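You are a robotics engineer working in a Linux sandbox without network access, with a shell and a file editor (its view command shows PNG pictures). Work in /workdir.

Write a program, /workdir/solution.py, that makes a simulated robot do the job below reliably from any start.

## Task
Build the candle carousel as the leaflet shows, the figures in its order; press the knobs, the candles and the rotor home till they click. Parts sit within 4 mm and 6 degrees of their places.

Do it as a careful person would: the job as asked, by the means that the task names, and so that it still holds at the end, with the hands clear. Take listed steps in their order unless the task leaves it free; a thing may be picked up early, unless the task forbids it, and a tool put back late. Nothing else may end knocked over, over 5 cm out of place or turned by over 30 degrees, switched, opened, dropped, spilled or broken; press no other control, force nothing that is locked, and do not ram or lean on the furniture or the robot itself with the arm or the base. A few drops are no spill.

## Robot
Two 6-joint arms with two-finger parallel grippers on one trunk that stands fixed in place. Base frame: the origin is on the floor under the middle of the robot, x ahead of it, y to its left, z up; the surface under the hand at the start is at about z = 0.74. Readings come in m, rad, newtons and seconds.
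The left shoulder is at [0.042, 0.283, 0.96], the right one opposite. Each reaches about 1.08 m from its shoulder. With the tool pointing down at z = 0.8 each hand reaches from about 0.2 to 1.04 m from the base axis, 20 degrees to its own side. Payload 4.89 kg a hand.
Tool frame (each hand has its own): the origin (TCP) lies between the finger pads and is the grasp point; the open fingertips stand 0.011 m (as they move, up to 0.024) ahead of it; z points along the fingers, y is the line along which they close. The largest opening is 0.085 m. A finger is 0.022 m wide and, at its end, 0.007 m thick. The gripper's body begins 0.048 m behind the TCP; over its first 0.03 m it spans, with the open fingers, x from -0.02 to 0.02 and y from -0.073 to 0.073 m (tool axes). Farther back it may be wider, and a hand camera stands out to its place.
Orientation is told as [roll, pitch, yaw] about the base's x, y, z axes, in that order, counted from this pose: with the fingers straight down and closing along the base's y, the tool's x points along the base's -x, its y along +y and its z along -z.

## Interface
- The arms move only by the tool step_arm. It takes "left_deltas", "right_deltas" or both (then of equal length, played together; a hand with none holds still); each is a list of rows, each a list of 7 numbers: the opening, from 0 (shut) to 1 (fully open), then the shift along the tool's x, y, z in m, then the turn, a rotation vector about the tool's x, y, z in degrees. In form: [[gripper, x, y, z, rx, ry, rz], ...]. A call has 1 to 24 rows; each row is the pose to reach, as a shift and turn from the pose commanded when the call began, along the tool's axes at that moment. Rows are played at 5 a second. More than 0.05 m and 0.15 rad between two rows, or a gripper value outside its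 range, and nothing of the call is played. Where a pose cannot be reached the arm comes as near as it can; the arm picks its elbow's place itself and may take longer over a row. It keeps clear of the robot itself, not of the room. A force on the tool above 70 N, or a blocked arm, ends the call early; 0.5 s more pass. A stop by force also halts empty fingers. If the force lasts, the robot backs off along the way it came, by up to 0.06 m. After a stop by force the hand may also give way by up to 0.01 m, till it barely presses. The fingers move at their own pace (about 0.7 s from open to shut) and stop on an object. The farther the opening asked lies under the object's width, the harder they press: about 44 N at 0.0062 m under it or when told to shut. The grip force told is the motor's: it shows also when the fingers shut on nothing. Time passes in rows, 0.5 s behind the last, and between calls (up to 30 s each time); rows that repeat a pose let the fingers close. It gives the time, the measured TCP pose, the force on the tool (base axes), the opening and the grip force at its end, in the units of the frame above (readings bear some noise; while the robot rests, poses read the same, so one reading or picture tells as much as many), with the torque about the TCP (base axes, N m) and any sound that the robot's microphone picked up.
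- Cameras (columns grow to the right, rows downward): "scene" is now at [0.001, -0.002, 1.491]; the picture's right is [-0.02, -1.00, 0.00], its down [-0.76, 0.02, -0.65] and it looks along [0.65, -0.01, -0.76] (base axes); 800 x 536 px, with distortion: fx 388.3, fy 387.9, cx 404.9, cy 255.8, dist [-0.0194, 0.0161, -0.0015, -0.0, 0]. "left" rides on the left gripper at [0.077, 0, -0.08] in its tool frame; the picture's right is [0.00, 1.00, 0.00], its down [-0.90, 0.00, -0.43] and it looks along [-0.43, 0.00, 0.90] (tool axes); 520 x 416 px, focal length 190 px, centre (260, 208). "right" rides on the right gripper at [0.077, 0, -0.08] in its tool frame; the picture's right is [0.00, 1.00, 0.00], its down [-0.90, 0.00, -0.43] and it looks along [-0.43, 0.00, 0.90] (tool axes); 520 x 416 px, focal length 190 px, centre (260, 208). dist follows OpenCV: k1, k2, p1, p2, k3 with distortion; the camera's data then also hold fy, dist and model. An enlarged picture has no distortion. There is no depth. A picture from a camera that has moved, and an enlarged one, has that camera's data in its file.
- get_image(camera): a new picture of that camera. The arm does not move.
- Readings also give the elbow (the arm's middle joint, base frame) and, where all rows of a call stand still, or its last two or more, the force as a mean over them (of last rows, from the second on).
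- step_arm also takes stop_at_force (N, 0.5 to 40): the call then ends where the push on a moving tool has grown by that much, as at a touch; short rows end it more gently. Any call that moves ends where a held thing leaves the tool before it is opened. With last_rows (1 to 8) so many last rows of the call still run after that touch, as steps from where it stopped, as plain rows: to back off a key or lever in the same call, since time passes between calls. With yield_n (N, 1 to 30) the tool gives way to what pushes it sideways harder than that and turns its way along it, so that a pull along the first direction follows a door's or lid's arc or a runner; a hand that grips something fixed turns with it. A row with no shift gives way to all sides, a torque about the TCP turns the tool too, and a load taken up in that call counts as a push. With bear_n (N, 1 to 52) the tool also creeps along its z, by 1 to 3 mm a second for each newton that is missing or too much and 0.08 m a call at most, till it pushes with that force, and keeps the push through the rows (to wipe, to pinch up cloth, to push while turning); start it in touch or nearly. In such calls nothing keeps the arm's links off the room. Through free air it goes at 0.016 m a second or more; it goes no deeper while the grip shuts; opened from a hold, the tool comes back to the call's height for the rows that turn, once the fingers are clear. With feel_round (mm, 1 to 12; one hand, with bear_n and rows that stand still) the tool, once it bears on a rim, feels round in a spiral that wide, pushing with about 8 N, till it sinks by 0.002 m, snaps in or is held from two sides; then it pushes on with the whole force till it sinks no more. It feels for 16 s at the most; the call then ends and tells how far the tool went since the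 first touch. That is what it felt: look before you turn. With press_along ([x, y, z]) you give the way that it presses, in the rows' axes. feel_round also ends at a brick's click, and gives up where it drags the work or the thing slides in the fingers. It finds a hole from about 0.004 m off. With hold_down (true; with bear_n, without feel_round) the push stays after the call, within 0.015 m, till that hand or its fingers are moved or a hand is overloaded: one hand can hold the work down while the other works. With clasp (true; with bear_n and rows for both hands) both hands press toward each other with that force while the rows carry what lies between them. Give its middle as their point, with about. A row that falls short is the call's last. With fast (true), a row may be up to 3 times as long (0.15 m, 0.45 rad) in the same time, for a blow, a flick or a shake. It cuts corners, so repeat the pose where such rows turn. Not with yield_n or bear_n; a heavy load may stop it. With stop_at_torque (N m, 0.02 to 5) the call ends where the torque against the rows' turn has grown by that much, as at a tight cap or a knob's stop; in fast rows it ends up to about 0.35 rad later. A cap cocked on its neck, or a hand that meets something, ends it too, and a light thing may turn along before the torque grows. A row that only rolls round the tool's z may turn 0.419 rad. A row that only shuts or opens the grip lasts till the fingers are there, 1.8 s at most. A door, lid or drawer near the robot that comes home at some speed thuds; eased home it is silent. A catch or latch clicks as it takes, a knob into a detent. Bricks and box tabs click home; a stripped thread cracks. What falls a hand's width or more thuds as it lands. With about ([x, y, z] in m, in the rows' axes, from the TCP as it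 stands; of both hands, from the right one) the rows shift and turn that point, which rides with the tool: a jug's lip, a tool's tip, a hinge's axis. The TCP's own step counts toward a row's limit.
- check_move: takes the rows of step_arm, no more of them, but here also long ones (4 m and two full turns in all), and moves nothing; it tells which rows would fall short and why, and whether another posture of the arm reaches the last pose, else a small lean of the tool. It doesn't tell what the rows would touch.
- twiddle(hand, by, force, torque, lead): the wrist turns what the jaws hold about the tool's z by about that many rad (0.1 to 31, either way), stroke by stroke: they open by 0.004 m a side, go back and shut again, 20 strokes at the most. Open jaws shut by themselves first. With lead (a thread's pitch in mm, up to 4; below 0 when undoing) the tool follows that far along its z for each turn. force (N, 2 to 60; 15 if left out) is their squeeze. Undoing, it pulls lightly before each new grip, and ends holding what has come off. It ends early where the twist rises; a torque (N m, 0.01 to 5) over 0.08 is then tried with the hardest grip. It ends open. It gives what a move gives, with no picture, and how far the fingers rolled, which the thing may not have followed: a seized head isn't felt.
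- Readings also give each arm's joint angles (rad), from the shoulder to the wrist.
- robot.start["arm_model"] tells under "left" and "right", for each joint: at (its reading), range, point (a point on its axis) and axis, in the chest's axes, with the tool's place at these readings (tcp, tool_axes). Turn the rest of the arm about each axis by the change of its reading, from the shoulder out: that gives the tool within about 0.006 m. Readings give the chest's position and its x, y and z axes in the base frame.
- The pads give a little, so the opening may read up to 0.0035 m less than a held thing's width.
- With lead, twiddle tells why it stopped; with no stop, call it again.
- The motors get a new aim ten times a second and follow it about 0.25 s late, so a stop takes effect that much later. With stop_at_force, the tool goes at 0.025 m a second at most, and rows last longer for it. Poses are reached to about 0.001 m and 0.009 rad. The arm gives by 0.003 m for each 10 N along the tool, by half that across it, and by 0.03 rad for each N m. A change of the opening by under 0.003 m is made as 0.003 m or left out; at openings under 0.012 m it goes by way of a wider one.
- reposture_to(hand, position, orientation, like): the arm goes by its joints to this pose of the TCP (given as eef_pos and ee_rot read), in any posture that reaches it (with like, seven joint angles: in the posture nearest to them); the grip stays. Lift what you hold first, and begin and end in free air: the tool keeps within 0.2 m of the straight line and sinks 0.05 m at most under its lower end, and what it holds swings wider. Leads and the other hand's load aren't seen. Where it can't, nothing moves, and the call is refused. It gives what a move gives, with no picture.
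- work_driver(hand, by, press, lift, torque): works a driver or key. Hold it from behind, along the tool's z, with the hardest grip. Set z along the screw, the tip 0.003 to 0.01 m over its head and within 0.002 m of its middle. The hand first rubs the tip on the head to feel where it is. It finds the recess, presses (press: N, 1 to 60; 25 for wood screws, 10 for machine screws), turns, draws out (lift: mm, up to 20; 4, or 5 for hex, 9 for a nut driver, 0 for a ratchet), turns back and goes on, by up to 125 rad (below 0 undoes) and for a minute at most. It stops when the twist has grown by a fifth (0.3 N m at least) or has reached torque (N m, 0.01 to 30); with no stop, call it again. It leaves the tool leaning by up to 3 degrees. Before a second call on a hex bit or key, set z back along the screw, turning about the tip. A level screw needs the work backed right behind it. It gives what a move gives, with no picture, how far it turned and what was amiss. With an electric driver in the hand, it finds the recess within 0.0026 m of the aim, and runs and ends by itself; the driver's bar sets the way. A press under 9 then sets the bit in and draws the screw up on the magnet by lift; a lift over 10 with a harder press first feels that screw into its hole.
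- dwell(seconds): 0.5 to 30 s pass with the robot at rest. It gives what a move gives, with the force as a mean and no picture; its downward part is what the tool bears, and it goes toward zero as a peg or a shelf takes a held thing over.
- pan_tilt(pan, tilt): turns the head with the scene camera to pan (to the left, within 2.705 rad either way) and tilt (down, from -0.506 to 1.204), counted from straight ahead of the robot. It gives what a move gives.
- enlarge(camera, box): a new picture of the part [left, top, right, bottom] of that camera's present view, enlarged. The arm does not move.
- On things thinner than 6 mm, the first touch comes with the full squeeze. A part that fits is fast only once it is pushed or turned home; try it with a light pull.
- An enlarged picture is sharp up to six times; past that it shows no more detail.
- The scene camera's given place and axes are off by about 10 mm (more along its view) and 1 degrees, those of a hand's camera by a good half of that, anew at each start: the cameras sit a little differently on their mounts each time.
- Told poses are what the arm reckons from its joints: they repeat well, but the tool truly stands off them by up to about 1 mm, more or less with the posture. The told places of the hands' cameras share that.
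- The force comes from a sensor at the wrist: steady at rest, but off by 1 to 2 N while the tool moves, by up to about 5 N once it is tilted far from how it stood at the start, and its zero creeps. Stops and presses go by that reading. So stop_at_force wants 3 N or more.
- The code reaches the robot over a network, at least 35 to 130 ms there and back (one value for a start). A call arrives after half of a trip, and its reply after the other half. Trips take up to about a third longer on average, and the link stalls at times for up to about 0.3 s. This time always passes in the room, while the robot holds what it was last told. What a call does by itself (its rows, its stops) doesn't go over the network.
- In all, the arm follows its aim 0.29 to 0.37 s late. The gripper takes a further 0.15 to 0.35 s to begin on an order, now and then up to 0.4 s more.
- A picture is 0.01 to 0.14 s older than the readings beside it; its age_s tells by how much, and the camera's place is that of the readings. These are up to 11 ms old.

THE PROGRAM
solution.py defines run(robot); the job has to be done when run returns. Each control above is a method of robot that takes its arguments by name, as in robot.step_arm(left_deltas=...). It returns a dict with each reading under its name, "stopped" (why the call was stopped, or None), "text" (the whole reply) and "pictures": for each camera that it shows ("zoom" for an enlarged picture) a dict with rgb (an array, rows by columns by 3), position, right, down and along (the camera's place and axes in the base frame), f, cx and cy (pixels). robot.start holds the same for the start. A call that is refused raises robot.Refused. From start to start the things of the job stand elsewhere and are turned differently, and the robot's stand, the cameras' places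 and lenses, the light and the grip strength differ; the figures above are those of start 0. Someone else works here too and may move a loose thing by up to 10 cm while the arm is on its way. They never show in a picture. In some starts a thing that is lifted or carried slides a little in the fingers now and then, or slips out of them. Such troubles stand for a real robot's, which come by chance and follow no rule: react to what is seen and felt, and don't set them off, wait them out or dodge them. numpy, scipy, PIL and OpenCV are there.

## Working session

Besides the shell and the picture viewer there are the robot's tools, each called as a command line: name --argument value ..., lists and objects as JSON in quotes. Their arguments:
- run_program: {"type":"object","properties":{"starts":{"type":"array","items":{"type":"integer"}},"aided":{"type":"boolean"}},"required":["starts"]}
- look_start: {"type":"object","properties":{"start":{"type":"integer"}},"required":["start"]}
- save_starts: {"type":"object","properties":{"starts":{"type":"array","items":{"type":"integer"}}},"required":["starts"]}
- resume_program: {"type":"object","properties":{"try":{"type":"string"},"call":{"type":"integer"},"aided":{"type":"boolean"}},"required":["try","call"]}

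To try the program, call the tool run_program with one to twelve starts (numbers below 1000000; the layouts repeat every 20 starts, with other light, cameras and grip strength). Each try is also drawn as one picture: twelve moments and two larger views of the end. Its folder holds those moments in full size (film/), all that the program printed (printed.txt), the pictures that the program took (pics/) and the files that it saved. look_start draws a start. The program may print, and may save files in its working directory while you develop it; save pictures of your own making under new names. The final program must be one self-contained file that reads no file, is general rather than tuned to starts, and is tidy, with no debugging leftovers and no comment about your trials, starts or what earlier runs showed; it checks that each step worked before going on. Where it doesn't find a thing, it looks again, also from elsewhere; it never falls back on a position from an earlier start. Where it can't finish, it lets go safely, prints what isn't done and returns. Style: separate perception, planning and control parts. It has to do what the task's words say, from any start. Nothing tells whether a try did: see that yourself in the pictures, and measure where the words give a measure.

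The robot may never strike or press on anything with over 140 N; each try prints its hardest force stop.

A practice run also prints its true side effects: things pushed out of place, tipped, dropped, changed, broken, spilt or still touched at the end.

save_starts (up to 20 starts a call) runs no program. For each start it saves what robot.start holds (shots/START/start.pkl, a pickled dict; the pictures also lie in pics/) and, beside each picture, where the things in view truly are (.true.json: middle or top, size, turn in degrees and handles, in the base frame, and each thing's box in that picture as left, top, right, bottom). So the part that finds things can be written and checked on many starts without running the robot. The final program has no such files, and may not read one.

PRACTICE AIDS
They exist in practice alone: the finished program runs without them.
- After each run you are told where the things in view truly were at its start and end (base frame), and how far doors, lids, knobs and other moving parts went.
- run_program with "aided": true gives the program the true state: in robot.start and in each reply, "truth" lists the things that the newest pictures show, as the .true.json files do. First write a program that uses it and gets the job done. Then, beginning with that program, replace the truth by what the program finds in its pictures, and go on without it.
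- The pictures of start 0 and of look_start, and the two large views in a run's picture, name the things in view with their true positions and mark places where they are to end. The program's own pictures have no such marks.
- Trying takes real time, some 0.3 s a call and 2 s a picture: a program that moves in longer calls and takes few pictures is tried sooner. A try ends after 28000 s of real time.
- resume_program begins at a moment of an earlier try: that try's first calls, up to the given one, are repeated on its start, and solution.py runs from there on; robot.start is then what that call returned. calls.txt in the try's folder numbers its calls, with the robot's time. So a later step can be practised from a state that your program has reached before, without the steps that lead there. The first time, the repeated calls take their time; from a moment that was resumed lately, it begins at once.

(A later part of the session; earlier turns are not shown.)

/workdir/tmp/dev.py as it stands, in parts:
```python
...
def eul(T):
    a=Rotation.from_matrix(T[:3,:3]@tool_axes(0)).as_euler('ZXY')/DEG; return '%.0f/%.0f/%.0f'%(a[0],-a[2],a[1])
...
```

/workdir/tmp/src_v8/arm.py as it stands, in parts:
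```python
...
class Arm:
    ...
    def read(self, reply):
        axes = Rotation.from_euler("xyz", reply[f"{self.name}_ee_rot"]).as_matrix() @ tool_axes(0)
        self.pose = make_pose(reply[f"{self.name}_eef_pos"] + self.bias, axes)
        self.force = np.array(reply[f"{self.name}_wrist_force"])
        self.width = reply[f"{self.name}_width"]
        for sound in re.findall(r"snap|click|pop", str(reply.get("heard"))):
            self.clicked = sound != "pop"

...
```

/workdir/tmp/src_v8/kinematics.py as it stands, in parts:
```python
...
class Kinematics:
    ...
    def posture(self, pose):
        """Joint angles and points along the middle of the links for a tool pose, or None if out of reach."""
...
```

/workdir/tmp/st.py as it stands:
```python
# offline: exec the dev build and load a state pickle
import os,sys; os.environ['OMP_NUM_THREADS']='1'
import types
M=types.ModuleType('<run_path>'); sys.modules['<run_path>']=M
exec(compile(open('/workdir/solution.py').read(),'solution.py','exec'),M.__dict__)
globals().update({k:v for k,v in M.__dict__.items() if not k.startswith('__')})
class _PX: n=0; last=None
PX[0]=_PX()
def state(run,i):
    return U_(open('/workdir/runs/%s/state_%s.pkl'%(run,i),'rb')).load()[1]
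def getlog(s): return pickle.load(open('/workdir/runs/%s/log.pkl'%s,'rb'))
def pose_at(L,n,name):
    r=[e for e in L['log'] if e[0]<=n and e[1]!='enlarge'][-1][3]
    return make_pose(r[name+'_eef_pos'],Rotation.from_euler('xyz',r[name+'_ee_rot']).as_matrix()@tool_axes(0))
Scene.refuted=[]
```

run_program --starts '[41,42,43,44,45,46,47,48,49]'

```text
start 41: the program ran to its end; ended at 1211 s after 820 calls; force stops 0; side effects: none; picture: runs/033_start41/film.png
truly, at the start (base frame, m): carousel base middle [0.423, 0.051, 0.756], turned 122.0 degrees; spindle bearing middle [0.652, -0.296, 0.749], turned -140.0 degrees; carousel spindle middle [0.672, -0.148, 0.832], turned 92.0 degrees; carousel turntable middle [0.489, 0.288, 0.752], turned -157.0 degrees; wooden fir middle [0.409, -0.14, 0.766], turned -166.0 degrees; wooden snowman middle [0.55, -0.278, 0.763], turned 140.0 degrees; wooden gnome middle [0.546, -0.177, 0.766], turned 55.0 degrees; carousel post middle [0.669, -0.079, 0.819], turned 92.0 degrees; carousel post middle [0.675, -0.217, 0.819], turned 92.0 degrees; carousel crossbar middle [0.684, 0.107, 0.745], turned -109.0 degrees; post knob middle [0.867, -0.204, 0.749], turned 33.0 degrees; post knob middle [0.776, -0.166, 0.749], turned 1.0 degrees; carousel rotor middle [0.672, 0.306, 0.761], turned 101.0 degrees; carousel candle middle [0.617, -0.081, 0.778], turned 92.0 degrees; carousel candle middle [0.619, -0.127, 0.778], turned 92.0 degrees; carousel candle middle [0.621, -0.173, 0.778], turned 92.0 degrees
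truly, at the end (base frame, m): carousel base middle [0.423, 0.051, 0.756], turned 122.0 degrees; spindle bearing middle [0.423, 0.051, 0.767], turned -139.0 degrees; carousel spindle middle [0.424, 0.051, 0.85], turned 92.0 degrees; carousel turntable middle [0.424, 0.05, 0.796], turned -179.0 degrees; wooden fir middle [0.456, 0.033, 0.817], turned -164.0 degrees; wooden snowman middle [0.424, 0.087, 0.814], turned 127.0 degrees; wooden gnome middle [0.393, 0.032, 0.817], turned 40.0 degrees; carousel post middle [0.463, -0.012, 0.832], turned 92.0 degrees; carousel post middle [0.384, 0.114, 0.832], turned 93.0 degrees; carousel crossbar middle [0.423, 0.051, 0.888], turned -58.0 degrees; post knob middle [0.384, 0.114, 0.906], turned 81.0 degrees; post knob middle [0.463, -0.012, 0.906], turned -41.0 degrees; carousel rotor middle [0.426, 0.051, 0.947], turned 32.0 degrees; carousel candle middle [0.448, 0.129, 0.791], turned 92.0 degrees; carousel candle middle [0.505, 0.04, 0.791], turned 108.0 degrees; carousel candle middle [0.398, -0.027, 0.791], turned 92.0 degrees
Trouble: the rotor slid in the fingers.
END t=1211 open []

real 1696 s, cpu 99, calls 820, pics 304

start 42: the program ran to its end; ended at 1025 s after 776 calls; force stops 0; side effects: none; picture: runs/033_start42/film.png
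truly, at the start (base frame, m): carousel base middle [0.541, 0.015, 0.756], turned 67.0 degrees; spindle bearing middle [0.667, -0.163, 0.749], turned -150.0 degrees; carousel spindle middle [0.859, -0.254, 0.832], turned 79.0 degrees; carousel turntable middle [0.643, 0.259, 0.752], turned -70.0 degrees; wooden fir middle [0.711, -0.289, 0.766], turned 105.0 degrees; wooden snowman middle [0.928, -0.392, 0.763], turned -1.0 degrees; wooden gnome middle [0.744, -0.032, 0.766], turned -31.0 degrees; carousel post middle [0.872, -0.186, 0.819], turned 79.0 degrees; carousel post middle [0.846, -0.321, 0.819], turned 79.0 degrees; carousel crossbar middle [0.804, 0.07, 0.745], turned -179.0 degrees; post knob middle [0.589, -0.397, 0.749], turned -7.0 degrees; post knob middle [0.718, 0.013, 0.749], turned -92.0 degrees; carousel rotor middle [0.81, 0.181, 0.761], turned 86.0 degrees; carousel candle middle [0.821, -0.176, 0.778], turned 79.0 degrees; carousel candle middle [0.812, -0.221, 0.778], turned 79.0 degrees; carousel candle middle [0.803, -0.266, 0.778], turned 79.0 degrees
truly, at the end (base frame, m): carousel base middle [0.541, 0.015, 0.756], turned 67.0 degrees; spindle bearing middle [0.541, 0.016, 0.767], turned -142.0 degrees; carousel spindle middle [0.541, 0.017, 0.85], turned 81.0 degrees; carousel turntable middle [0.541, 0.016, 0.796], turned -60.0 degrees; wooden fir middle [0.572, -0.002, 0.817], turned -144.0 degrees; wooden snowman middle [0.541, 0.053, 0.814], turned 6.0 degrees; wooden gnome middle [0.509, -0.001, 0.817], turned -40.0 degrees; carousel post middle [0.512, -0.053, 0.832], turned 82.0 degrees; carousel post middle [0.571, 0.083, 0.832], turned 81.0 degrees; carousel crossbar middle [0.542, 0.016, 0.888], turned -113.0 degrees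; post knob middle [0.512, -0.053, 0.906], turned -37.0 degrees; post knob middle [0.571, 0.083, 0.906], turned -39.0 degrees; carousel rotor middle [0.541, 0.018, 0.947], turned 66.0 degrees; carousel candle middle [0.62, 0.039, 0.791], turned 96.0 degrees; carousel candle middle [0.578, -0.058, 0.791], turned 81.0 degrees; carousel candle middle [0.463, -0.008, 0.791], turned 81.0 degrees
END t=1025 open []

real 1500 s, cpu 85, calls 776, pics 294

start 43: the program ran to its end; ended at 927 s after 758 calls; force stops 0; side effects: none; picture: runs/033_start43/film.png
truly, at the start (base frame, m): carousel base middle [0.663, 0.089, 0.756], turned -82.0 degrees; spindle bearing middle [0.712, -0.075, 0.749], turned -16.0 degrees; carousel spindle middle [0.805, -0.198, 0.832], turned 86.0 degrees; carousel turntable middle [0.53, 0.305, 0.752], turned 31.0 degrees; wooden fir middle [0.59, -0.071, 0.766], turned -151.0 degrees; wooden snowman middle [0.471, -0.254, 0.763], turned 102.0 degrees; wooden gnome middle [0.514, -0.155, 0.766], turned 13.0 degrees; carousel post middle [0.81, -0.129, 0.819], turned 86.0 degrees; carousel post middle [0.801, -0.267, 0.819], turned 86.0 degrees; carousel crossbar middle [0.818, 0.077, 0.745], turned 82.0 degrees; post knob middle [0.485, 0.117, 0.749], turned 124.0 degrees; post knob middle [0.516, -0.02, 0.749], turned -144.0 degrees; carousel rotor middle [0.713, 0.322, 0.761], turned 0.0 degrees; carousel candle middle [0.758, -0.126, 0.778], turned 86.0 degrees; carousel candle middle [0.755, -0.172, 0.778], turned 86.0 degrees; carousel candle middle [0.752, -0.217, 0.778], turned 86.0 degrees
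truly, at the end (base frame, m): carousel base middle [0.663, 0.089, 0.756], turned -82.0 degrees; spindle bearing middle [0.663, 0.089, 0.767], turned -24.0 degrees; carousel spindle middle [0.662, 0.09, 0.85], turned 84.0 degrees; carousel turntable middle [0.662, 0.089, 0.796], turned 38.0 degrees; wooden fir middle [0.685, 0.061, 0.818], turned -127.0 degrees; wooden snowman middle [0.676, 0.124, 0.814], turned 110.0 degrees; wooden gnome middle [0.626, 0.085, 0.816], turned 67.0 degrees; carousel post middle [0.673, 0.015, 0.832], turned 113.0 degrees; carousel post middle [0.652, 0.162, 0.832], turned 84.0 degrees; carousel crossbar middle [0.662, 0.089, 0.888], turned 98.0 degrees; post knob middle [0.673, 0.015, 0.906], turned -169.0 degrees; post knob middle [0.652, 0.162, 0.906], turned 66.0 degrees; carousel rotor middle [0.66, 0.091, 0.947], turned 8.0 degrees; carousel candle middle [0.718, 0.15, 0.791], turned 67.0 degrees; carousel candle middle [0.732, 0.045, 0.791], turned 38.0 degrees; carousel candle middle [0.608, 0.028, 0.791], turned 113.0 degrees
[747]   NOT HOME rotor [  2.9   2.    0.1  -1.5   0.  -89.9]
END t=927 open []

real 1438 s, cpu 83, calls 758, pics 289

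start 44: the program ran to its end; ended at 677 s after 383 calls; force stops 49, the hardest at 412 N; side effects: pressed on the robot itself with the arm or base; pressed on craft table with the arm or base; picture: runs/033_start44/film.png
truly, at the start (base frame, m): carousel base middle [0.655, -0.077, 0.756], turned -94.0 degrees; spindle bearing middle [0.513, -0.128, 0.749], turned 14.0 degrees; carousel spindle middle [0.765, -0.331, 0.832], turned 85.0 degrees; carousel turntable middle [0.493, 0.121, 0.752], turned -9.0 degrees; wooden fir middle [0.511, -0.227, 0.766], turned -36.0 degrees; wooden snowman middle [0.57, -0.276, 0.763], turned 27.0 degrees; wooden gnome middle [0.97, -0.354, 0.766], turned 53.0 degrees; carousel post middle [0.772, -0.263, 0.819], turned 85.0 degrees; carousel post middle [0.759, -0.4, 0.819], turned 85.0 degrees; carousel crossbar middle [0.827, -0.107, 0.745], turned 83.0 degrees; post knob middle [0.593, -0.227, 0.749], turned 106.0 degrees; post knob middle [0.43, -0.334, 0.749], turned -5.0 degrees; carousel rotor middle [0.729, 0.205, 0.761], turned 83.0 degrees; carousel candle middle [0.72, -0.258, 0.778], turned 85.0 degrees; carousel candle middle [0.716, -0.303, 0.778], turned 85.0 degrees; carousel candle middle [0.711, -0.349, 0.778], turned 85.0 degrees
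truly, at the end (base frame, m): carousel base middle [0.683, -0.013, 0.756], turned -99.0 degrees; spindle bearing middle [0.68, -0.012, 0.77], turned -9.0 degrees; carousel spindle middle [0.632, -0.014, 0.839], turned 54.0 degrees; carousel turntable middle [0.663, -0.013, 0.795], turned -89.0 degrees; wooden fir middle [0.443, -0.228, 0.75], turned 85.0 degrees; wooden snowman middle [0.538, -0.395, 0.75], turned 90.0 degrees; wooden gnome middle [0.667, 0.018, 0.821], turned -23.0 degrees; carousel post middle [0.772, -0.263, 0.819], turned 85.0 degrees; carousel post middle [0.759, -0.4, 0.819], turned 85.0 degrees; carousel crossbar middle [0.827, -0.107, 0.745], turned 83.0 degrees; post knob middle [0.523, -0.255, 0.749], turned -179.0 degrees; post knob middle [0.43, -0.334, 0.749], turned -5.0 degrees; carousel rotor middle [0.729, 0.205, 0.761], turned 83.0 degrees; carousel candle middle [0.72, -0.258, 0.778], turned 84.0 degrees; carousel candle middle [0.716, -0.303, 0.778], turned 85.0 degrees; carousel candle middle [0.711, -0.349, 0.778], turned 85.0 degrees
Trouble: the snowman slipped out of the fingers.
Trouble: the arm did not arrive.
Trouble: the base was not found.
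Trouble: the base was not found.
Trouble: the base was not found.
Trouble: the base was not found.
Trouble: the base was not found.
Trouble: the base was not found.
Trouble: the base was not found.
Trouble: the base was not found.
Trouble: the arm did not arrive.
Trouble: the arm did not arrive.
Trouble: the arm did not arrive.
Not done: snowman, fir, post, post, crossbar, knob, knob, candle, candle, candle, candle, rotor.
END t=677 open ['snowman', 'fir', 'post', 'post', 'crossbar', 'knob', 'knob', 'candle', 'candle', 'candle', 'candle', 'rotor']

real 803 s, cpu 78, calls 383, pics 140

start 45: the program ran to its end; ended at 932 s after 754 calls; force stops 0; side effects: none; picture: runs/033_start45/film.png
truly, at the start (base frame, m): carousel base middle [0.622, -0.033, 0.756], turned -90.0 degrees; spindle bearing middle [0.531, -0.299, 0.749], turned 68.0 degrees; carousel spindle middle [0.733, -0.282, 0.832], turned 101.0 degrees; carousel turntable middle [0.424, 0.143, 0.752], turned 1.0 degrees; wooden fir middle [0.421, -0.021, 0.766], turned -168.0 degrees; wooden snowman middle [0.545, -0.219, 0.763], turned 104.0 degrees; wooden gnome middle [0.498, -0.367, 0.766], turned -91.0 degrees; carousel post middle [0.72, -0.215, 0.819], turned 101.0 degrees; carousel post middle [0.747, -0.35, 0.819], turned 101.0 degrees; carousel crossbar middle [0.765, -0.03, 0.745], turned -90.0 degrees; post knob middle [0.81, -0.333, 0.749], turned 113.0 degrees; post knob middle [0.443, -0.139, 0.749], turned 138.0 degrees; carousel rotor middle [0.683, 0.225, 0.761], turned 171.0 degrees; carousel candle middle [0.669, -0.225, 0.778], turned 101.0 degrees; carousel candle middle [0.678, -0.27, 0.778], turned 101.0 degrees; carousel candle middle [0.687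, -0.315, 0.778], turned 101.0 degrees
truly, at the end (base frame, m): carousel base middle [0.622, -0.033, 0.756], turned -90.0 degrees; carousel spindle middle [0.621, -0.034, 0.85], turned 104.0 degrees; carousel turntable middle [0.622, -0.034, 0.796], turned 28.0 degrees; wooden fir middle [0.639, -0.066, 0.817], turned -167.0 degrees; wooden snowman middle [0.641, -0.003, 0.815], turned 73.0 degrees; wooden gnome middle [0.585, -0.033, 0.816], turned -47.0 degrees; carousel post middle [0.622, -0.107, 0.832], turned 106.0 degrees; carousel post middle [0.622, 0.041, 0.832], turned 106.0 degrees; carousel crossbar middle [0.622, -0.033, 0.888], turned -90.0 degrees; post knob middle [0.622, -0.107, 0.906], turned -43.0 degrees; post knob middle [0.622, 0.041, 0.906], turned -164.0 degrees; carousel rotor middle [0.62, -0.035, 0.947], turned -179.0 degrees; carousel candle middle [0.685, 0.02, 0.791], turned 121.0 degrees; carousel candle middle [0.685, -0.085, 0.791], turned 105.0 degrees; carousel candle middle [0.56, -0.086, 0.791], turned 105.0 degrees; carousel candle middle [0.559, 0.019, 0.791], turned -180.0 degrees
END t=932 open []

real 1371 s, cpu 82, calls 754, pics 289

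start 46: the program ran to its end; ended at 1014 s after 809 calls; force stops 0; side effects: none; picture: runs/033_start46/film.png
truly, at the start (base frame, m): carousel base middle [0.495, -0.097, 0.756], turned 1.0 degrees; spindle bearing middle [0.674, -0.152, 0.749], turned -130.0 degrees; carousel spindle middle [0.774, -0.296, 0.832], turned 96.0 degrees; carousel turntable middle [0.52, 0.138, 0.752], turned -52.0 degrees; wooden fir middle [0.635, -0.204, 0.766], turned 148.0 degrees; wooden snowman middle [0.854, -0.379, 0.763], turned 61.0 degrees; wooden gnome middle [0.931, -0.341, 0.766], turned -23.0 degrees; carousel post middle [0.766, -0.227, 0.819], turned 96.0 degrees; carousel post middle [0.782, -0.364, 0.819], turned 96.0 degrees; carousel crossbar middle [0.715, -0.054, 0.745], turned 6.0 degrees; post knob middle [0.626, -0.303, 0.749], turned 21.0 degrees; post knob middle [0.717, -0.165, 0.749], turned 109.0 degrees; carousel rotor middle [0.759, 0.093, 0.761], turned 90.0 degrees; carousel candle middle [0.715, -0.233, 0.778], turned 96.0 degrees; carousel candle middle [0.72, -0.278, 0.778], turned 96.0 degrees; carousel candle middle [0.725, -0.324, 0.778], turned 96.0 degrees
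truly, at the end (base frame, m): carousel base middle [0.495, -0.097, 0.756], turned 1.0 degrees; spindle bearing middle [0.496, -0.097, 0.767], turned -129.0 degrees; carousel spindle middle [0.496, -0.098, 0.85], turned 90.0 degrees; carousel turntable middle [0.496, -0.098, 0.796], turned -61.0 degrees; wooden fir middle [0.527, -0.117, 0.817], turned -136.0 degrees; wooden snowman middle [0.497, -0.062, 0.815], turned -149.0 degrees; wooden gnome middle [0.464, -0.115, 0.817], turned -114.0 degrees; carousel post middle [0.421, -0.098, 0.832], turned 90.0 degrees; carousel post middle [0.569, -0.096, 0.832], turned 90.0 degrees; carousel crossbar middle [0.495, -0.097, 0.888], turned 1.0 degrees; post knob middle [0.569, -0.096, 0.906], turned -59.0 degrees; post knob middle [0.421, -0.098, 0.906], turned -59.0 degrees; carousel rotor middle [0.496, -0.098, 0.947], turned 46.0 degrees; carousel candle middle [0.549, -0.159, 0.791], turned 91.0 degrees; carousel candle middle [0.443, -0.16, 0.791], turned 29.0 degrees; carousel candle middle [0.441, -0.035, 0.791], turned 120.0 degrees
Trouble: the snowman is not home.
Trouble: the spindle is not where it was put.
END t=1014 open []

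real 1557 s, cpu 88, calls 809, pics 306

start 47: the program ran to its end; ended at 2065 s after 1052 calls; force stops 0; side effects: none; picture: runs/033_start47/film.png
truly, at the start (base frame, m): carousel base middle [0.518, -0.02, 0.756], turned -1.0 degrees; spindle bearing middle [0.597, -0.309, 0.749], turned 121.0 degrees; carousel spindle middle [0.757, -0.238, 0.832], turned 94.0 degrees; carousel turntable middle [0.54, 0.168, 0.752], turned -73.0 degrees; wooden fir middle [0.866, -0.394, 0.766], turned 148.0 degrees; wooden snowman middle [0.634, -0.17, 0.763], turned 145.0 degrees; wooden gnome middle [0.62, -0.359, 0.766], turned -85.0 degrees; carousel post middle [0.752, -0.17, 0.819], turned 94.0 degrees; carousel post middle [0.762, -0.307, 0.819], turned 94.0 degrees; carousel crossbar middle [0.726, -0.062, 0.745], turned 18.0 degrees; post knob middle [0.66, 0.028, 0.749], turned 78.0 degrees; post knob middle [0.621, -0.255, 0.749], turned -63.0 degrees; carousel rotor middle [0.725, 0.227, 0.761], turned 108.0 degrees; carousel candle middle [0.701, -0.173, 0.778], turned 94.0 degrees; carousel candle middle [0.704, -0.219, 0.778], turned 94.0 degrees; carousel candle middle [0.707, -0.265, 0.778], turned 94.0 degrees
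truly, at the end (base frame, m): carousel base middle [0.552, -0.029, 0.756], turned -3.0 degrees; spindle bearing middle [0.553, -0.031, 0.77], turned 130.0 degrees; carousel spindle middle [0.58, -0.071, 0.838], turned 66.0 degrees; carousel turntable middle [0.563, -0.045, 0.795], turned 1.0 degrees; wooden fir middle [0.866, -0.394, 0.766], turned 148.0 degrees; wooden snowman middle [0.634, -0.17, 0.763], turned 145.0 degrees; wooden gnome middle [0.565, -0.087, 0.796], turned -51.0 degrees; carousel post middle [0.752, -0.17, 0.819], turned 94.0 degrees; carousel post middle [0.762, -0.307, 0.819], turned 94.0 degrees; carousel crossbar middle [0.726, -0.062, 0.745], turned 18.0 degrees; post knob middle [0.66, 0.028, 0.749], turned 78.0 degrees; post knob middle [0.621, -0.255, 0.749], turned -63.0 degrees; carousel rotor middle [0.725, 0.227, 0.761], turned 108.0 degrees; carousel candle middle [0.701, -0.173, 0.778], turned 94.0 degrees; carousel candle middle [0.704, -0.219, 0.778], turned 94.0 degrees; carousel candle middle [0.707, -0.265, 0.778], turned 94.0 degrees

Trouble: no bearing was found.
[836]  recovered; loose: WANTED ['bearing', 'spindle', 'gnome']
Trouble: no bearing was found.
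[913]  recovered; loose: WANTED ['bearing', 'spindle', 'gnome']
Trouble: no bearing was found.
[985]  recovered; loose: WANTED ['bearing', 'spindle']
Trouble: no bearing was found.
[1051]  recovered; loose: WANTED ['bearing', 'spindle']
Trouble: no bearing was found.
Not done: bearing, spindle, turntable, gnome, snowman, fir, post, post, crossbar, knob, knob, candle, candle, candle, candle, rotor.
END t=2065 open ['bearing', 'spindle', 'turntable', 'gnome', 'snowman', 'fir', 'post', 'post', 'crossbar', 'knob', 'knob', 'candle', 'candle', 'candle', 'candle', 'rotor']

real 2326 s, cpu 472, calls 1052, pics 498

start 48: the program ran to its end; ended at 1338 s after 965 calls; force stops 0; side effects: none; picture: runs/033_start48/film.png
truly, at the start (base frame, m): carousel base middle [0.585, -0.07, 0.756], turned 90.0 degrees; spindle bearing middle [0.683, 0.102, 0.749], turned 135.0 degrees; carousel spindle middle [0.465, 0.17, 0.832], turned -88.0 degrees; carousel turntable middle [0.848, -0.163, 0.752], turned -61.0 degrees; wooden fir middle [0.589, 0.249, 0.766], turned 102.0 degrees; wooden snowman middle [0.711, 0.178, 0.763], turned -55.0 degrees; wooden gnome middle [0.355, 0.226, 0.766], turned 54.0 degrees; carousel post middle [0.468, 0.101, 0.819], turned -88.0 degrees; carousel post middle [0.462, 0.239, 0.819], turned -88.0 degrees; carousel crossbar middle [0.436, -0.029, 0.745], turned 101.0 degrees; post knob middle [0.74, -0.14, 0.749], turned -142.0 degrees; post knob middle [0.796, -0.02, 0.749], turned -124.0 degrees; carousel rotor middle [0.601, -0.298, 0.761], turned 179.0 degrees; carousel candle middle [0.52, 0.103, 0.778], turned -88.0 degrees; carousel candle middle [0.518, 0.149, 0.778], turned -88.0 degrees; carousel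 candle middle [0.516, 0.195, 0.778], turned -88.0 degrees
truly, at the end (base frame, m): carousel base middle [0.585, -0.07, 0.756], turned 90.0 degrees; spindle bearing middle [0.585, -0.071, 0.767], turned 134.0 degrees; carousel spindle middle [0.584, -0.07, 0.85], turned -90.0 degrees; carousel turntable middle [0.585, -0.07, 0.796], turned -95.0 degrees; wooden fir middle [0.6, -0.103, 0.817], turned 87.0 degrees; wooden snowman middle [0.605, -0.04, 0.815], turned 50.0 degrees; wooden gnome middle [0.548, -0.067, 0.816], turned -82.0 degrees; carousel post middle [0.585, -0.144, 0.832], turned -92.0 degrees; carousel post middle [0.585, 0.004, 0.832], turned -91.0 degrees; carousel crossbar middle [0.584, -0.071, 0.888], turned 90.0 degrees; post knob middle [0.585, -0.144, 0.906], turned -76.0 degrees; post knob middle [0.585, 0.004, 0.906], turned 46.0 degrees; carousel rotor middle [0.582, -0.069, 0.947], turned -180.0 degrees; carousel candle middle [0.648, -0.018, 0.791], turned -91.0 degrees; carousel candle middle [0.648, -0.123, 0.791], turned -105.0 degrees; carousel candle middle [0.522, -0.123, 0.791], turned -76.0 degrees
Trouble: the snowman is not where it was.
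Trouble: the knob has been moved.
[953]   NOT HOME rotor [  1.4   2.9   0.2  -1.3  -0.6 -89.8]
END t=1338 open []

real 1874 s, cpu 119, calls 965, pics 376

start 49: the program ran to its end; ended at 1440 s after 1158 calls; force stops 0; side effects: none; picture: runs/033_start49/film.png
truly, at the start (base frame, m): carousel base middle [0.669, 0.036, 0.756], turned -94.0 degrees; spindle bearing middle [0.663, -0.143, 0.749], turned -178.0 degrees; carousel spindle middle [0.79, -0.235, 0.832], turned 89.0 degrees; carousel turntable middle [0.61, 0.234, 0.752], turned -113.0 degrees; wooden fir middle [0.861, -0.381, 0.766], turned 135.0 degrees; wooden snowman middle [0.614, -0.143, 0.763], turned -136.0 degrees; wooden gnome middle [0.604, -0.258, 0.766], turned -84.0 degrees; carousel post middle [0.791, -0.166, 0.819], turned 89.0 degrees; carousel post middle [0.788, -0.304, 0.819], turned 89.0 degrees; carousel crossbar middle [0.83, -0.036, 0.745], turned -85.0 degrees; post knob middle [0.582, -0.193, 0.749], turned -41.0 degrees; post knob middle [0.521, 0.034, 0.749], turned 154.0 degrees; carousel rotor middle [0.78, 0.235, 0.761], turned 90.0 degrees; carousel candle middle [0.739, -0.164, 0.778], turned 89.0 degrees; carousel candle middle [0.738, -0.21, 0.778], turned 89.0 degrees; carousel candle middle [0.737, -0.256, 0.778], turned 89.0 degrees
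truly, at the end (base frame, m): carousel base middle [0.669, 0.036, 0.756], turned -94.0 degrees; spindle bearing middle [0.669, 0.036, 0.767], turned -179.0 degrees; carousel spindle middle [0.668, 0.035, 0.85], turned 89.0 degrees; carousel turntable middle [0.669, 0.035, 0.796], turned -92.0 degrees; wooden fir middle [0.685, 0.003, 0.817], turned 132.0 degrees; wooden snowman middle [0.687, 0.065, 0.815], turned -93.0 degrees; wooden gnome middle [0.632, 0.036, 0.817], turned -39.0 degrees; carousel post middle [0.664, -0.039, 0.832], turned 87.0 degrees; carousel post middle [0.674, 0.109, 0.832], turned 86.0 degrees; carousel crossbar middle [0.669, 0.035, 0.888], turned 86.0 degrees; post knob middle [0.664, -0.039, 0.906], turned 177.0 degrees; post knob middle [0.674, 0.109, 0.906], turned 56.0 degrees; carousel rotor middle [0.667, 0.034, 0.947], turned 87.0 degrees; carousel candle middle [0.735, 0.084, 0.791], turned 56.0 degrees; carousel candle middle [0.729, -0.021, 0.791], turned 101.0 degrees; carousel candle middle [0.603, -0.013, 0.791], turned 86.0 degrees
Trouble: the fir slid in the fingers.
Trouble: the crossbar slid in the fingers.
Trouble: the crossbar does not go down.
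Trouble: the crossbar slid in the fingers.
END t=1440 open []

real 2323 s, cpu 103, calls 1158, pics 361
```

```bash
cd /workdir; grep -n "CONFIRM\|FORCED\|Trouble\| plan \|built \|UNDO\|NOT HOME\| ! " runs/033_start44/full.txt | head -50 | cut -c1-330; cat tmp/calls.py
```

```text
4:[59]  plan bearing left pick 30/-0/0 place 26/-0/0 cost 0.3 
18:[94]  built bearing [-0.3 -0.5  0. ] lean 0.3
20:[94]  plan spindle right pick 85/-0/0 place 87/0/0 cost 0.5 
35:[130]  built spindle [ 0.3 -0.5  0. ] lean 0.1
37:[130]  plan turntable right pick 95/42/0 place 71/42/0 cost 0.9 
54:[172]  built turntable [ 0.3 -0.1  0. ] lean 1.1
56:[172]  plan gnome right pick 45/15/0 place 45/15/0 cost 17.7 STAGING
64:[192]  plan gnome right pick -75/25/0 place -79/26/0 cost 0.9 
135:[250]  built gnome [0.2 0.6 0. ] lean 5.5
137:[250]  plan snowman right pick 75/35/0 place 161/31/4 cost 1.3 
142:[262]   ! heard: thud | stopped in row 7 (right hand): the held thing left the tool; the commanded pose is now the measured one
143:Trouble: the snowman slipped out of the fingers.
159:[325]   CONFIRM snowman 4 [ 538. -394.  750.] lean 101 q0.90 -> [([538.0, -394.0, 750.0], 100, 0.8)]
162:[325]  plan snowman right pick 39/-55/-8 place 145/41/3 cost 3.6 
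164:[330]   ! the right wrist leant on something, up to 42 N | stopped in row 13 (right hand): the arm was blocked (hand on something outside); the commanded pose is now the measured one
165:Trouble: the arm did not arrive.
166:[331]   ! right hand out of reach, approached as far as the arm can: row 23 (row 23: the arm would meet the robot's body; short by 0.007 m and 0.0 rad)
167:[332]   ! right hand out of reach, approached as far as the arm can: row 1 (row 1: the arm would meet the robot's body; short by 0.005 m and 0.0 rad)
168:[333]   ! right hand out of reach, approached as far as the arm can: row 1 (row 1: the arm would meet the robot's body; short by 0.005 m and 0.0 rad)
169:[334]   ! right hand out of reach, approached as far as the arm can: row 2 (row 2: the arm would meet the robot's body; short by 0.006 m and 0.105 rad)
170:[335]   ! stopped in row 1 (right hand): the force on the tool passed its limit at 309 N (the readings are from after the stop); the commanded pose is now the measured one
171:[336]   ! the right wrist leant on something, up to 512 N | stopped in row 1 (right hand): the force on the tool passed its limit at 381 N (the readings are from after the stop); the commanded pose is now the measured one
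172:[337]   ! the right forearm leant on something, up to 583 N | stopped in row 1 (right hand): the force on the tool passed its limit at 412 N (the readings are from after the stop) (forearm on the robot's body); the commanded pose is now the measured one
173:[338]   ! the right forearm leant on something, up to 279 N | stopped in row 1 (right hand): the force on the tool passed its limit at 357 N (the readings are from after the stop) (forearm on the robot's body); the commanded pose is now the measured one
174:Trouble: the base was not found.
175:[339]   ! right hand out of reach, approached as far as the arm can: row 1 (row 1: joint 5, 6 at its end (1 is at the shoulder); short by 0.005 m and 0.0 rad) | the right forearm leant on something, up to 276 N | stopped in row 1 (right hand): the force on the tool passed its limit at 351 N (the readings are from after the s
176:[340]   ! right hand out of reach, approached as far as the arm can: row 1 (row 1: joint 5, 6 at its end (1 is at the shoulder); short by 0.005 m and 0.035 rad) | the right forearm leant on something, up to 271 N | stopped in row 1 (right hand): the force on the tool passed its limit at 351 N (the readings are from after the
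177:[341]   ! the right forearm leant on something, up to 386 N | stopped in row 1 (right hand): the force on the tool passed its limit at 370 N (the readings are from after the stop) (forearm on the robot's body); the commanded pose is now the measured one
178:[342]   ! the right forearm leant on something, up to 384 N | stopped in row 1 (right hand): the force on the tool passed its limit at 363 N (the readings are from after the stop) (forearm on the robot's body); the commanded pose is now the measured one
179:[343]   ! the right forearm leant on something, up to 337 N | stopped in row 1 (right hand): the force on the tool passed its limit at 361 N (the readings are from after the stop) (forearm on the robot's body); the commanded pose is now the measured one
180:[344]   ! the right forearm leant on something, up to 318 N | stopped in row 1 (right hand): the force on the tool passed its limit at 360 N (the readings are from after the stop) (forearm on the robot's body); the commanded pose is now the measured one
181:Trouble: the base was not found.
182:[345]   ! right hand out of reach, approached as far as the arm can: row 1 (row 1: joint 5, 6 at its end (1 is at the shoulder); short by 0.005 m and 0.0 rad) | the right forearm leant on something, up to 304 N | stopped in row 1 (right hand): the force on the tool passed its limit at 360 N (the readings are from after the s
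183:[346]   ! right hand out of reach, approached as far as the arm can: row 1 (row 1: joint 5, 6 at its end (1 is at the shoulder); short by 0.005 m and 0.035 rad) | the right forearm leant on something, up to 298 N | stopped in row 1 (right hand): the force on the tool passed its limit at 360 N (the readings are from after the
184:[347]   ! the right forearm leant on something, up to 296 N | stopped in row 1 (right hand): the force on the tool passed its limit at 360 N (the readings are from after the stop) (forearm on the robot's body); the commanded pose is now the measured one
185:[348]   ! the right forearm leant on something, up to 294 N | stopped in row 1 (right hand): the force on the tool passed its limit at 361 N (the readings are from after the stop) (forearm on the robot's body); the commanded pose is now the measured one
186:[349]   ! the right forearm leant on something, up to 289 N | stopped in row 1 (right hand): the force on the tool passed its limit at 361 N (the readings are from after the stop) (forearm on the robot's body); the commanded pose is now the measured one
187:[350]   ! the right forearm leant on something, up to 286 N | stopped in row 1 (right hand): the force on the tool passed its limit at 361 N (the readings are from after the stop) (forearm on the robot's body); the commanded pose is now the measured one
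188:Trouble: the base was not found.
189:[351]   ! right hand out of reach, approached as far as the arm can: row 1 (row 1: joint 5, 6 at its end (1 is at the shoulder); short by 0.005 m and 0.0 rad) | the right forearm leant on something, up to 284 N | stopped in row 1 (right hand): the force on the tool passed its limit at 361 N (the readings are from after the s
190:[352]   ! right hand out of reach, approached as far as the arm can: row 1 (row 1: joint 5, 6 at its end (1 is at the shoulder); short by 0.005 m and 0.035 rad) | the right forearm leant on something, up to 282 N | stopped in row 1 (right hand): the force on the tool passed its limit at 361 N (the readings are from after the
191:[353]   ! the right forearm leant on something, up to 281 N | stopped in row 1 (right hand): the force on the tool passed its limit at 361 N (the readings are from after the stop) (forearm on the robot's body); the commanded pose is now the measured one
192:[354]   ! the right forearm leant on something, up to 281 N | stopped in row 1 (right hand): the force on the tool passed its limit at 361 N (the readings are from after the stop) (forearm on the robot's body); the commanded pose is now the measured one
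193:[355]   ! the right forearm leant on something, up to 279 N | stopped in row 1 (right hand): the force on the tool passed its limit at 361 N (the readings are from after the stop) (forearm on the robot's body); the commanded pose is now the measured one
194:[356]   ! the right forearm leant on something, up to 278 N | stopped in row 1 (right hand): the force on the tool passed its limit at 361 N (the readings are from after the stop) (forearm on the robot's body); the commanded pose is now the measured one
195:Trouble: the base was not found.
196:[357]   ! right hand out of reach, approached as far as the arm can: row 1 (row 1: joint 5, 6 at its end (1 is at the shoulder); short by 0.005 m and 0.0 rad) | the right forearm leant on something, up to 277 N | stopped in row 1 (right hand): the force on the tool passed its limit at 361 N (the readings are from after the s
197:[358]   ! right hand out of reach, approached as far as the arm can: row 1 (row 1: joint 5, 6 at its end (1 is at the shoulder); short by 0.005 m and 0.035 rad) | the right forearm leant on something, up to 277 N | stopped in row 1 (right hand): the force on the tool passed its limit at 362 N (the readings are from after the
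198:[359]   ! the right forearm leant on something, up to 277 N | stopped in row 1 (right hand): the force on the tool passed its limit at 362 N (the readings are from after the stop) (forearm on the robot's body); the commanded pose is now the measured one
199:[360]   ! the right forearm leant on something, up to 277 N | stopped in row 1 (right hand): the force on the tool passed its limit at 362 N (the readings are from after the stop) (forearm on the robot's body); the commanded pose is now the measured one
import pickle,numpy as np,sys
np.set_printoptions(precision=3,suppress=True,linewidth=200)
L=pickle.load(open('/workdir/runs/%s/log.pkl'%sys.argv[1],'rb')); lo,hi=int(sys.argv[2]),int(sys.argv[3])
for n,name,kw,r in L['log']:
    if lo<=n<=hi and name=='step_arm':
        h=[k for k in kw if k.endswith('deltas')][0].split('_')[0]
        print(n,h,len(kw[h+'_deltas']),'t%.1f'%r['t'],np.round(r[h+'_eef_pos'],4),np.round(np.degrees(r[h+'_ee_rot']),1),'F',np.round(r[h+'_wrist_force'],1),'w%.1f'%(r[h+'_width']*1e3),'last',np.round(kw[h+'_deltas'][-1],3),(r['stopped'] or '')[:60])
    elif lo<=n<=hi and name!='enlarge': print(n,name,kw,r['stopped'])
```

View /workdir/runs/033_start44/film.png

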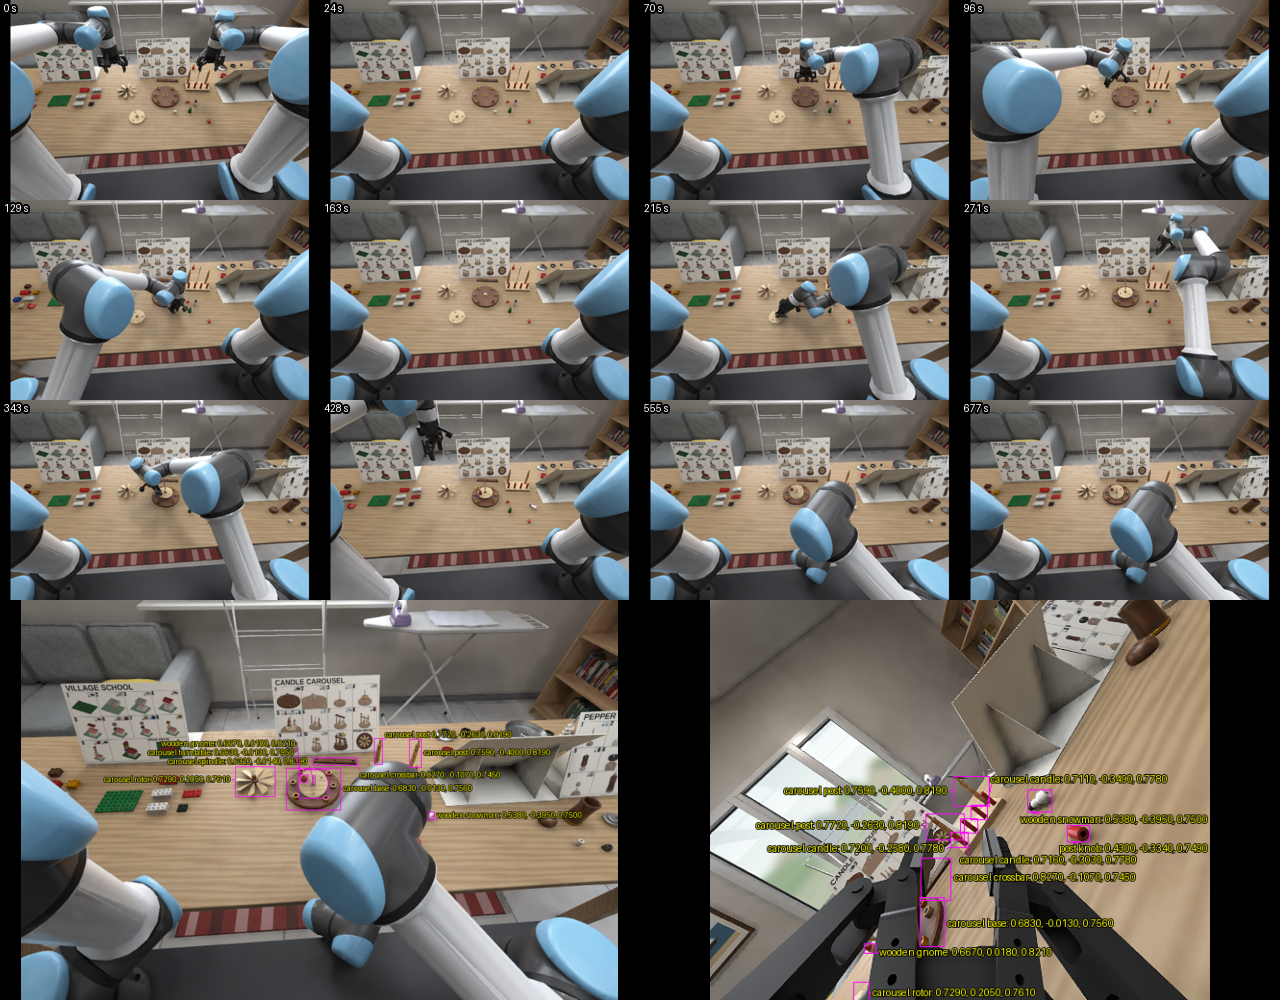

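```bash
cd /workdir; python tmp/calls.py 033_start44 322 338; cat > tmp/c1.py <<'E'
exec(open('/workdir/tmp/st.py').read())
L=getlog('033_start44')
j=state('033_start44','r2'); arm=j.arms[0]
for n,name,kw,r in L['log']:
    if 324<=n<=336 and name=='step_arm':
        T=pose_at(L,n,'right'); p=arm.kinematics.posture(T)
        print(n,eul(T),np.round(r['right_joint angles'],2).tolist(),'model',p and np.round(p[0],2).tolist(),'elbow',r['right_elbow'])
print(arm.kinematics.limits.round(2).tolist())
E
python tmp/c1.py
```

```text
322 right 20 t479.1 [ 0.537 -0.396  0.858] [  0.  -20.1  89.9] F [ 0.8 -0.1  0. ] w84.7 last [  1.      0.001   0.001  -0.    -30.831  -0.033 -84.616] 
324 right 24 t484.9 [ 0.764 -0.396  0.88 ] [-0.2 35.2  0. ] F [-0.1 -1.  -0.2] w85.2 last [  1.     -0.007  -0.226  -0.021 -12.099  42.919  92.072] 
326 right 17 t494.6 [ 0.501 -0.333  0.816] [-13.4  54.   27.8] F [-0.2 -0.3 -1.1] w34.1 last [  0.4     0.178   0.064   0.203  32.662  16.349 -22.003] 
328 right 3 t495.9 [ 0.544 -0.387  0.826] [-13.3  54.   27.8] F [-0.7 -0.1 -1.5] w34.1 last [ 0.4   -0.    -0.07  -0.    -0.014  0.019  0.027] 
330 right 19 t499.2 [ 0.539 -0.384  0.828] [-94.6   6.5  -7.9] F [-0.3  1.5 -2.4] w34.1 last [ 0.4    0.004  0.01   0.003 89.204 -1.042 91.792] stopped in row 13 (right hand): the arm was blocked (hand on
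331 right 24 t504.5 [ 0.539 -0.384  0.935] [-94.6   6.6  -8. ] F [ 0.1  1.5 -2.3] w34.1 last [ 0.4    0.013 -0.117  0.009  0.     0.     0.   ] 
332 right 24 t505.3 [ 0.539 -0.384  0.934] [-94.6   6.6  -8. ] F [ 0.   1.4 -2.6] w34.1 last [ 0.4    0.013 -0.117  0.009  0.     0.     0.   ] 
333 right 7 t506.1 [ 0.539 -0.384  0.934] [-94.6   6.5  -8. ] F [ 0.1  1.4 -2.4] w34.1 last [ 0.4    0.004 -0.034  0.003  0.     0.     0.   ] 
334 right 20 t507.2 [ 0.539 -0.384  0.935] [-94.6   6.5  -8. ] F [-0.1  1.3 -2.3] w34.1 last [  0.4     0.005  -0.024  -0.051 -18.005 -39.76  -34.575] 
335 right 1 t508.8 [ 0.576 -0.398  0.873] [-94.5  -2.    4.4] F [ -5.6 -22.8 -34.6] w61.9 last [1. 0. 0. 0. 0. 0. 0.] stopped in row 1 (right hand): the force on the tool passed 
336 right 1 t510.6 [ 0.467 -0.266  0.867] [-98.1  16.8  34.5] F [-103.9 -211.7 -108.6] w55.9 last [1. 0. 0. 0. 0. 0. 0.] stopped in row 1 (right hand): the force on the tool passed 
337 right 1 t520.4 [ 0.348 -0.225  0.889] [-97.3  35.5  51.7] F [  11.2 -351.6   82.3] w55.2 last [1. 0. 0. 0. 0. 0. 0.] stopped in row 1 (right hand): the force on the tool passed 
338 right 1 t526.0 [ 0.348 -0.224  0.889] [-97.2  35.7  51.7] F [  24.7 -345.9   44.9] w53.5 last [1. 0. 0. 0. 0. 0. 0.] stopped in row 1 (right hand): the force on the tool passed 
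324 0/-35/-0 [-0.13, 1.02, 0.0, 0.68, 1.08, 1.65, -0.11] model [-0.13, 1.02, 0.67, 1.08, 1.65, -0.11] elbow [0.42, -0.4599, 1.1829]
326 39/-55/-8 [0.15, 0.65, 0.0, 1.66, 1.46, 2.07, -0.22] model [0.15, 0.65, 1.67, 1.46, 2.07, -0.22] elbow [0.314, -0.3739, 1.297]
328 39/-55/-8 [0.06, 0.68, 0.0, 1.59, 1.44, 2.13, -0.29] model [0.06, 0.68, 1.59, 1.44, 2.14, -0.29] elbow [0.327, -0.397, 1.2901]
330 117/-125/-82 [0.26, 0.93, 0.0, 1.54, 0.7, 2.74, 1.65] model None elbow [0.3871, -0.325, 1.2141]
331 117/-125/-82 [0.26, 0.75, 0.0, 1.54, 0.51, 2.74, 1.64] model None elbow [0.338, -0.338, 1.2711]
332 117/-125/-82 [0.26, 0.75, 0.0, 1.54, 0.51, 2.74, 1.65] model None elbow [0.338, -0.338, 1.2711]
333 117/-125/-82 [0.26, 0.75, 0.0, 1.54, 0.51, 2.74, 1.65] model None elbow [0.338, -0.338, 1.2711]
334 117/-125/-82 [0.26, 0.75, 0.0, 1.54, 0.51, 2.74, 1.65] model None elbow [0.338, -0.338, 1.2711]
335 -152/156/-85 [0.24, 0.87, 0.0, 1.54, 0.41, 2.96, 2.02] model None elbow [0.3731, -0.335, 1.2351]
336 151/-115/-71 [0.61, 1.04, 0.0, 1.73, -0.63, 3.0, 3.11] model None elbow [0.3591, -0.2051, 1.173]
[[-2.85, 0.87], [-1.54, 1.83], [0.15, 2.65], [-1.03, 4.1], [-2.85, 2.85], [-2.93, 2.93]]
```

```bash
cd /workdir; grep -n "CONFIRM\|FORCED\|Trouble\| plan \|built \|UNDO\|NOT HOME\| ! " runs/033_start47/full.txt | head -40 | cut -c1-250; grep -n -B14 -m1 "Trouble" runs/033_start47/full.txt | cut -c1-200
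```

```text
4:[59]  plan bearing left pick -120/15/0 place -121/15/-0 cost 0.5 
18:[93]  built bearing [0.1 0.2 0. ] lean 0.2
20:[93]  plan spindle left pick -86/30/0 place -91/30/0 cost 0.4 
35:[128]  built spindle [ 0.3  0.4 -0. ] lean 4.7
37:[128]  plan turntable left pick 32/35/0 place 104/40/-1 cost 1.1 
54:[169]  built turntable [-0.6 -0.5  0. ] lean 3.3
56:[169]  plan gnome right pick 45/35/0 place 74/38/-0 cost 1.2 
123:Trouble: the base is not where it was.
129:[261]   UNDO spindle
130:[261]   UNDO turntable
131:[261]   UNDO gnome
154:[305]   CONFIRM turntable 4 [540. -44. 796.] lean 32 q0.83 -> []
157:Trouble: no spindle was found.
160:[325]   UNDO bearing
205:[369]   CONFIRM turntable 4 [540. -44. 796.] lean 32 q0.81 -> [([540.0, -44.0, 796.0], 32, 0.83)]
208:[376]   CONFIRM gnome 3 [537. -86. 797.] lean 31 q0.93 -> []
220:[385]   CONFIRM bearing 3 [743. 513. 749.] lean 0 q0.71 -> []
223:Trouble: no bearing was found.
266:[449]   CONFIRM gnome 3 [677. 469. 744.] lean 108 q0.77 -> []
280:[457]   CONFIRM bearing 3 [758. 461. 752.] lean 13 q0.80 -> []
283:Trouble: no bearing was found.
332:[521]   CONFIRM turntable 4 [551. -48. 795.] lean 31 q0.69 -> [([551.0, -47.0, 796.0], 32, 0.72)]
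335:[530]   CONFIRM gnome 3 [676. 440. 877.] lean 20 q0.59 -> []
347:[538]   CONFIRM bearing 3 [737. 455. 804.] lean 168 q0.79 -> []
350:Trouble: no bearing was found.
397:[601]   CONFIRM gnome 3 [681. 453. 758.] lean 26 q0.68 -> []
409:[609]   CONFIRM bearing 3 [742. 504. 758.] lean 126 q0.81 -> []
412:Trouble: no bearing was found.
461:[672]   CONFIRM gnome 3 [682. 487. 749.] lean 53 q0.70 -> []
473:[681]   CONFIRM bearing 3 [ 914. -511.  835.] lean 100 q0.86 -> []
476:Trouble: no bearing was found.
527:[745]   CONFIRM gnome 3 [693. 473. 733.] lean 126 q0.65 -> []
539:[753]   CONFIRM bearing 3 [743. 456. 807.] lean 116 q0.88 -> []
542:Trouble: no bearing was found.
597:[817]   CONFIRM turntable 4 [563. -45. 794.] lean 31 q0.67 -> [([563.0, -45.0, 796.0], 32, 0.72)]
600:[826]   CONFIRM gnome 3 [671. 449. 863.] lean 14 q0.63 -> []
612:[836]   CONFIRM bearing 4 [614. 558. 755.] lean 119 q0.83 -> []
615:Trouble: no bearing was found.
671:[898]   CONFIRM spindle 2 [908. 670. 826.] lean 70 q0.60 -> []
674:[905]   CONFIRM gnome 3 [684. 447. 805.] lean 9 q0.62 -> []
109-[214]   fit#64 measure_tipped peg q0.00 [0. 0. 0. 0. 0. 0.]
110-[214]   peg tipped -3.5 fig out/on/up [-0.2  1.3 -6.5] lean 5.9 z 45.3
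111-[215]   sink True F [ 0.6  1.4 -1.6] part [ -3.2 -38.3  50.4]
112-[216]   fit#65 measure_tipped turntable q0.73 [ 0.3  0.3  0.3 -0.2  0.3  0. ]
113-[216]   fit#66 measure_tipped peg q0.00 [0. 0. 0. 0. 0. 0.]
114-[216]   peg tipped -3.3 fig out/on/up [ 0.1  0.7 -7.8] lean 5.5 z 45.6
115-[217]   sink True F [ 0.6  1.2 -1.2] part [ -2.7 -38.4  48.6]
116-[218]   fit#67 measure_tipped turntable q0.75 [-0.2 -0.2 -0.2  0.4  0.   0. ]
117-[218]   fit#68 measure_tipped peg q0.00 [0. 0. 0. 0. 0. 0.]
118-[218]   peg tipped -3.6 fig out/on/up [ 0.   1.4 -9.2] lean 5.9 z 45.3
119-[220]   fit#69 measure_tipped turntable q0.75 [-0.3 -0.5 -0.   0.4 -0.8 -0.1]
120-[220]   fit#70 measure_tipped peg q0.00 [0. 0. 0. 0. 0. 0.]
121-[220]   peg tipped -3.1 fig out/on/up [-0.9  2.  -9. ] lean 5.1 z 45.4
122-[229]   fit#71 sharpen base q0.20 [ 0.  -0.5 -0.2  0.  -0.   0.1]
123:Trouble: the base is not where it was.
```

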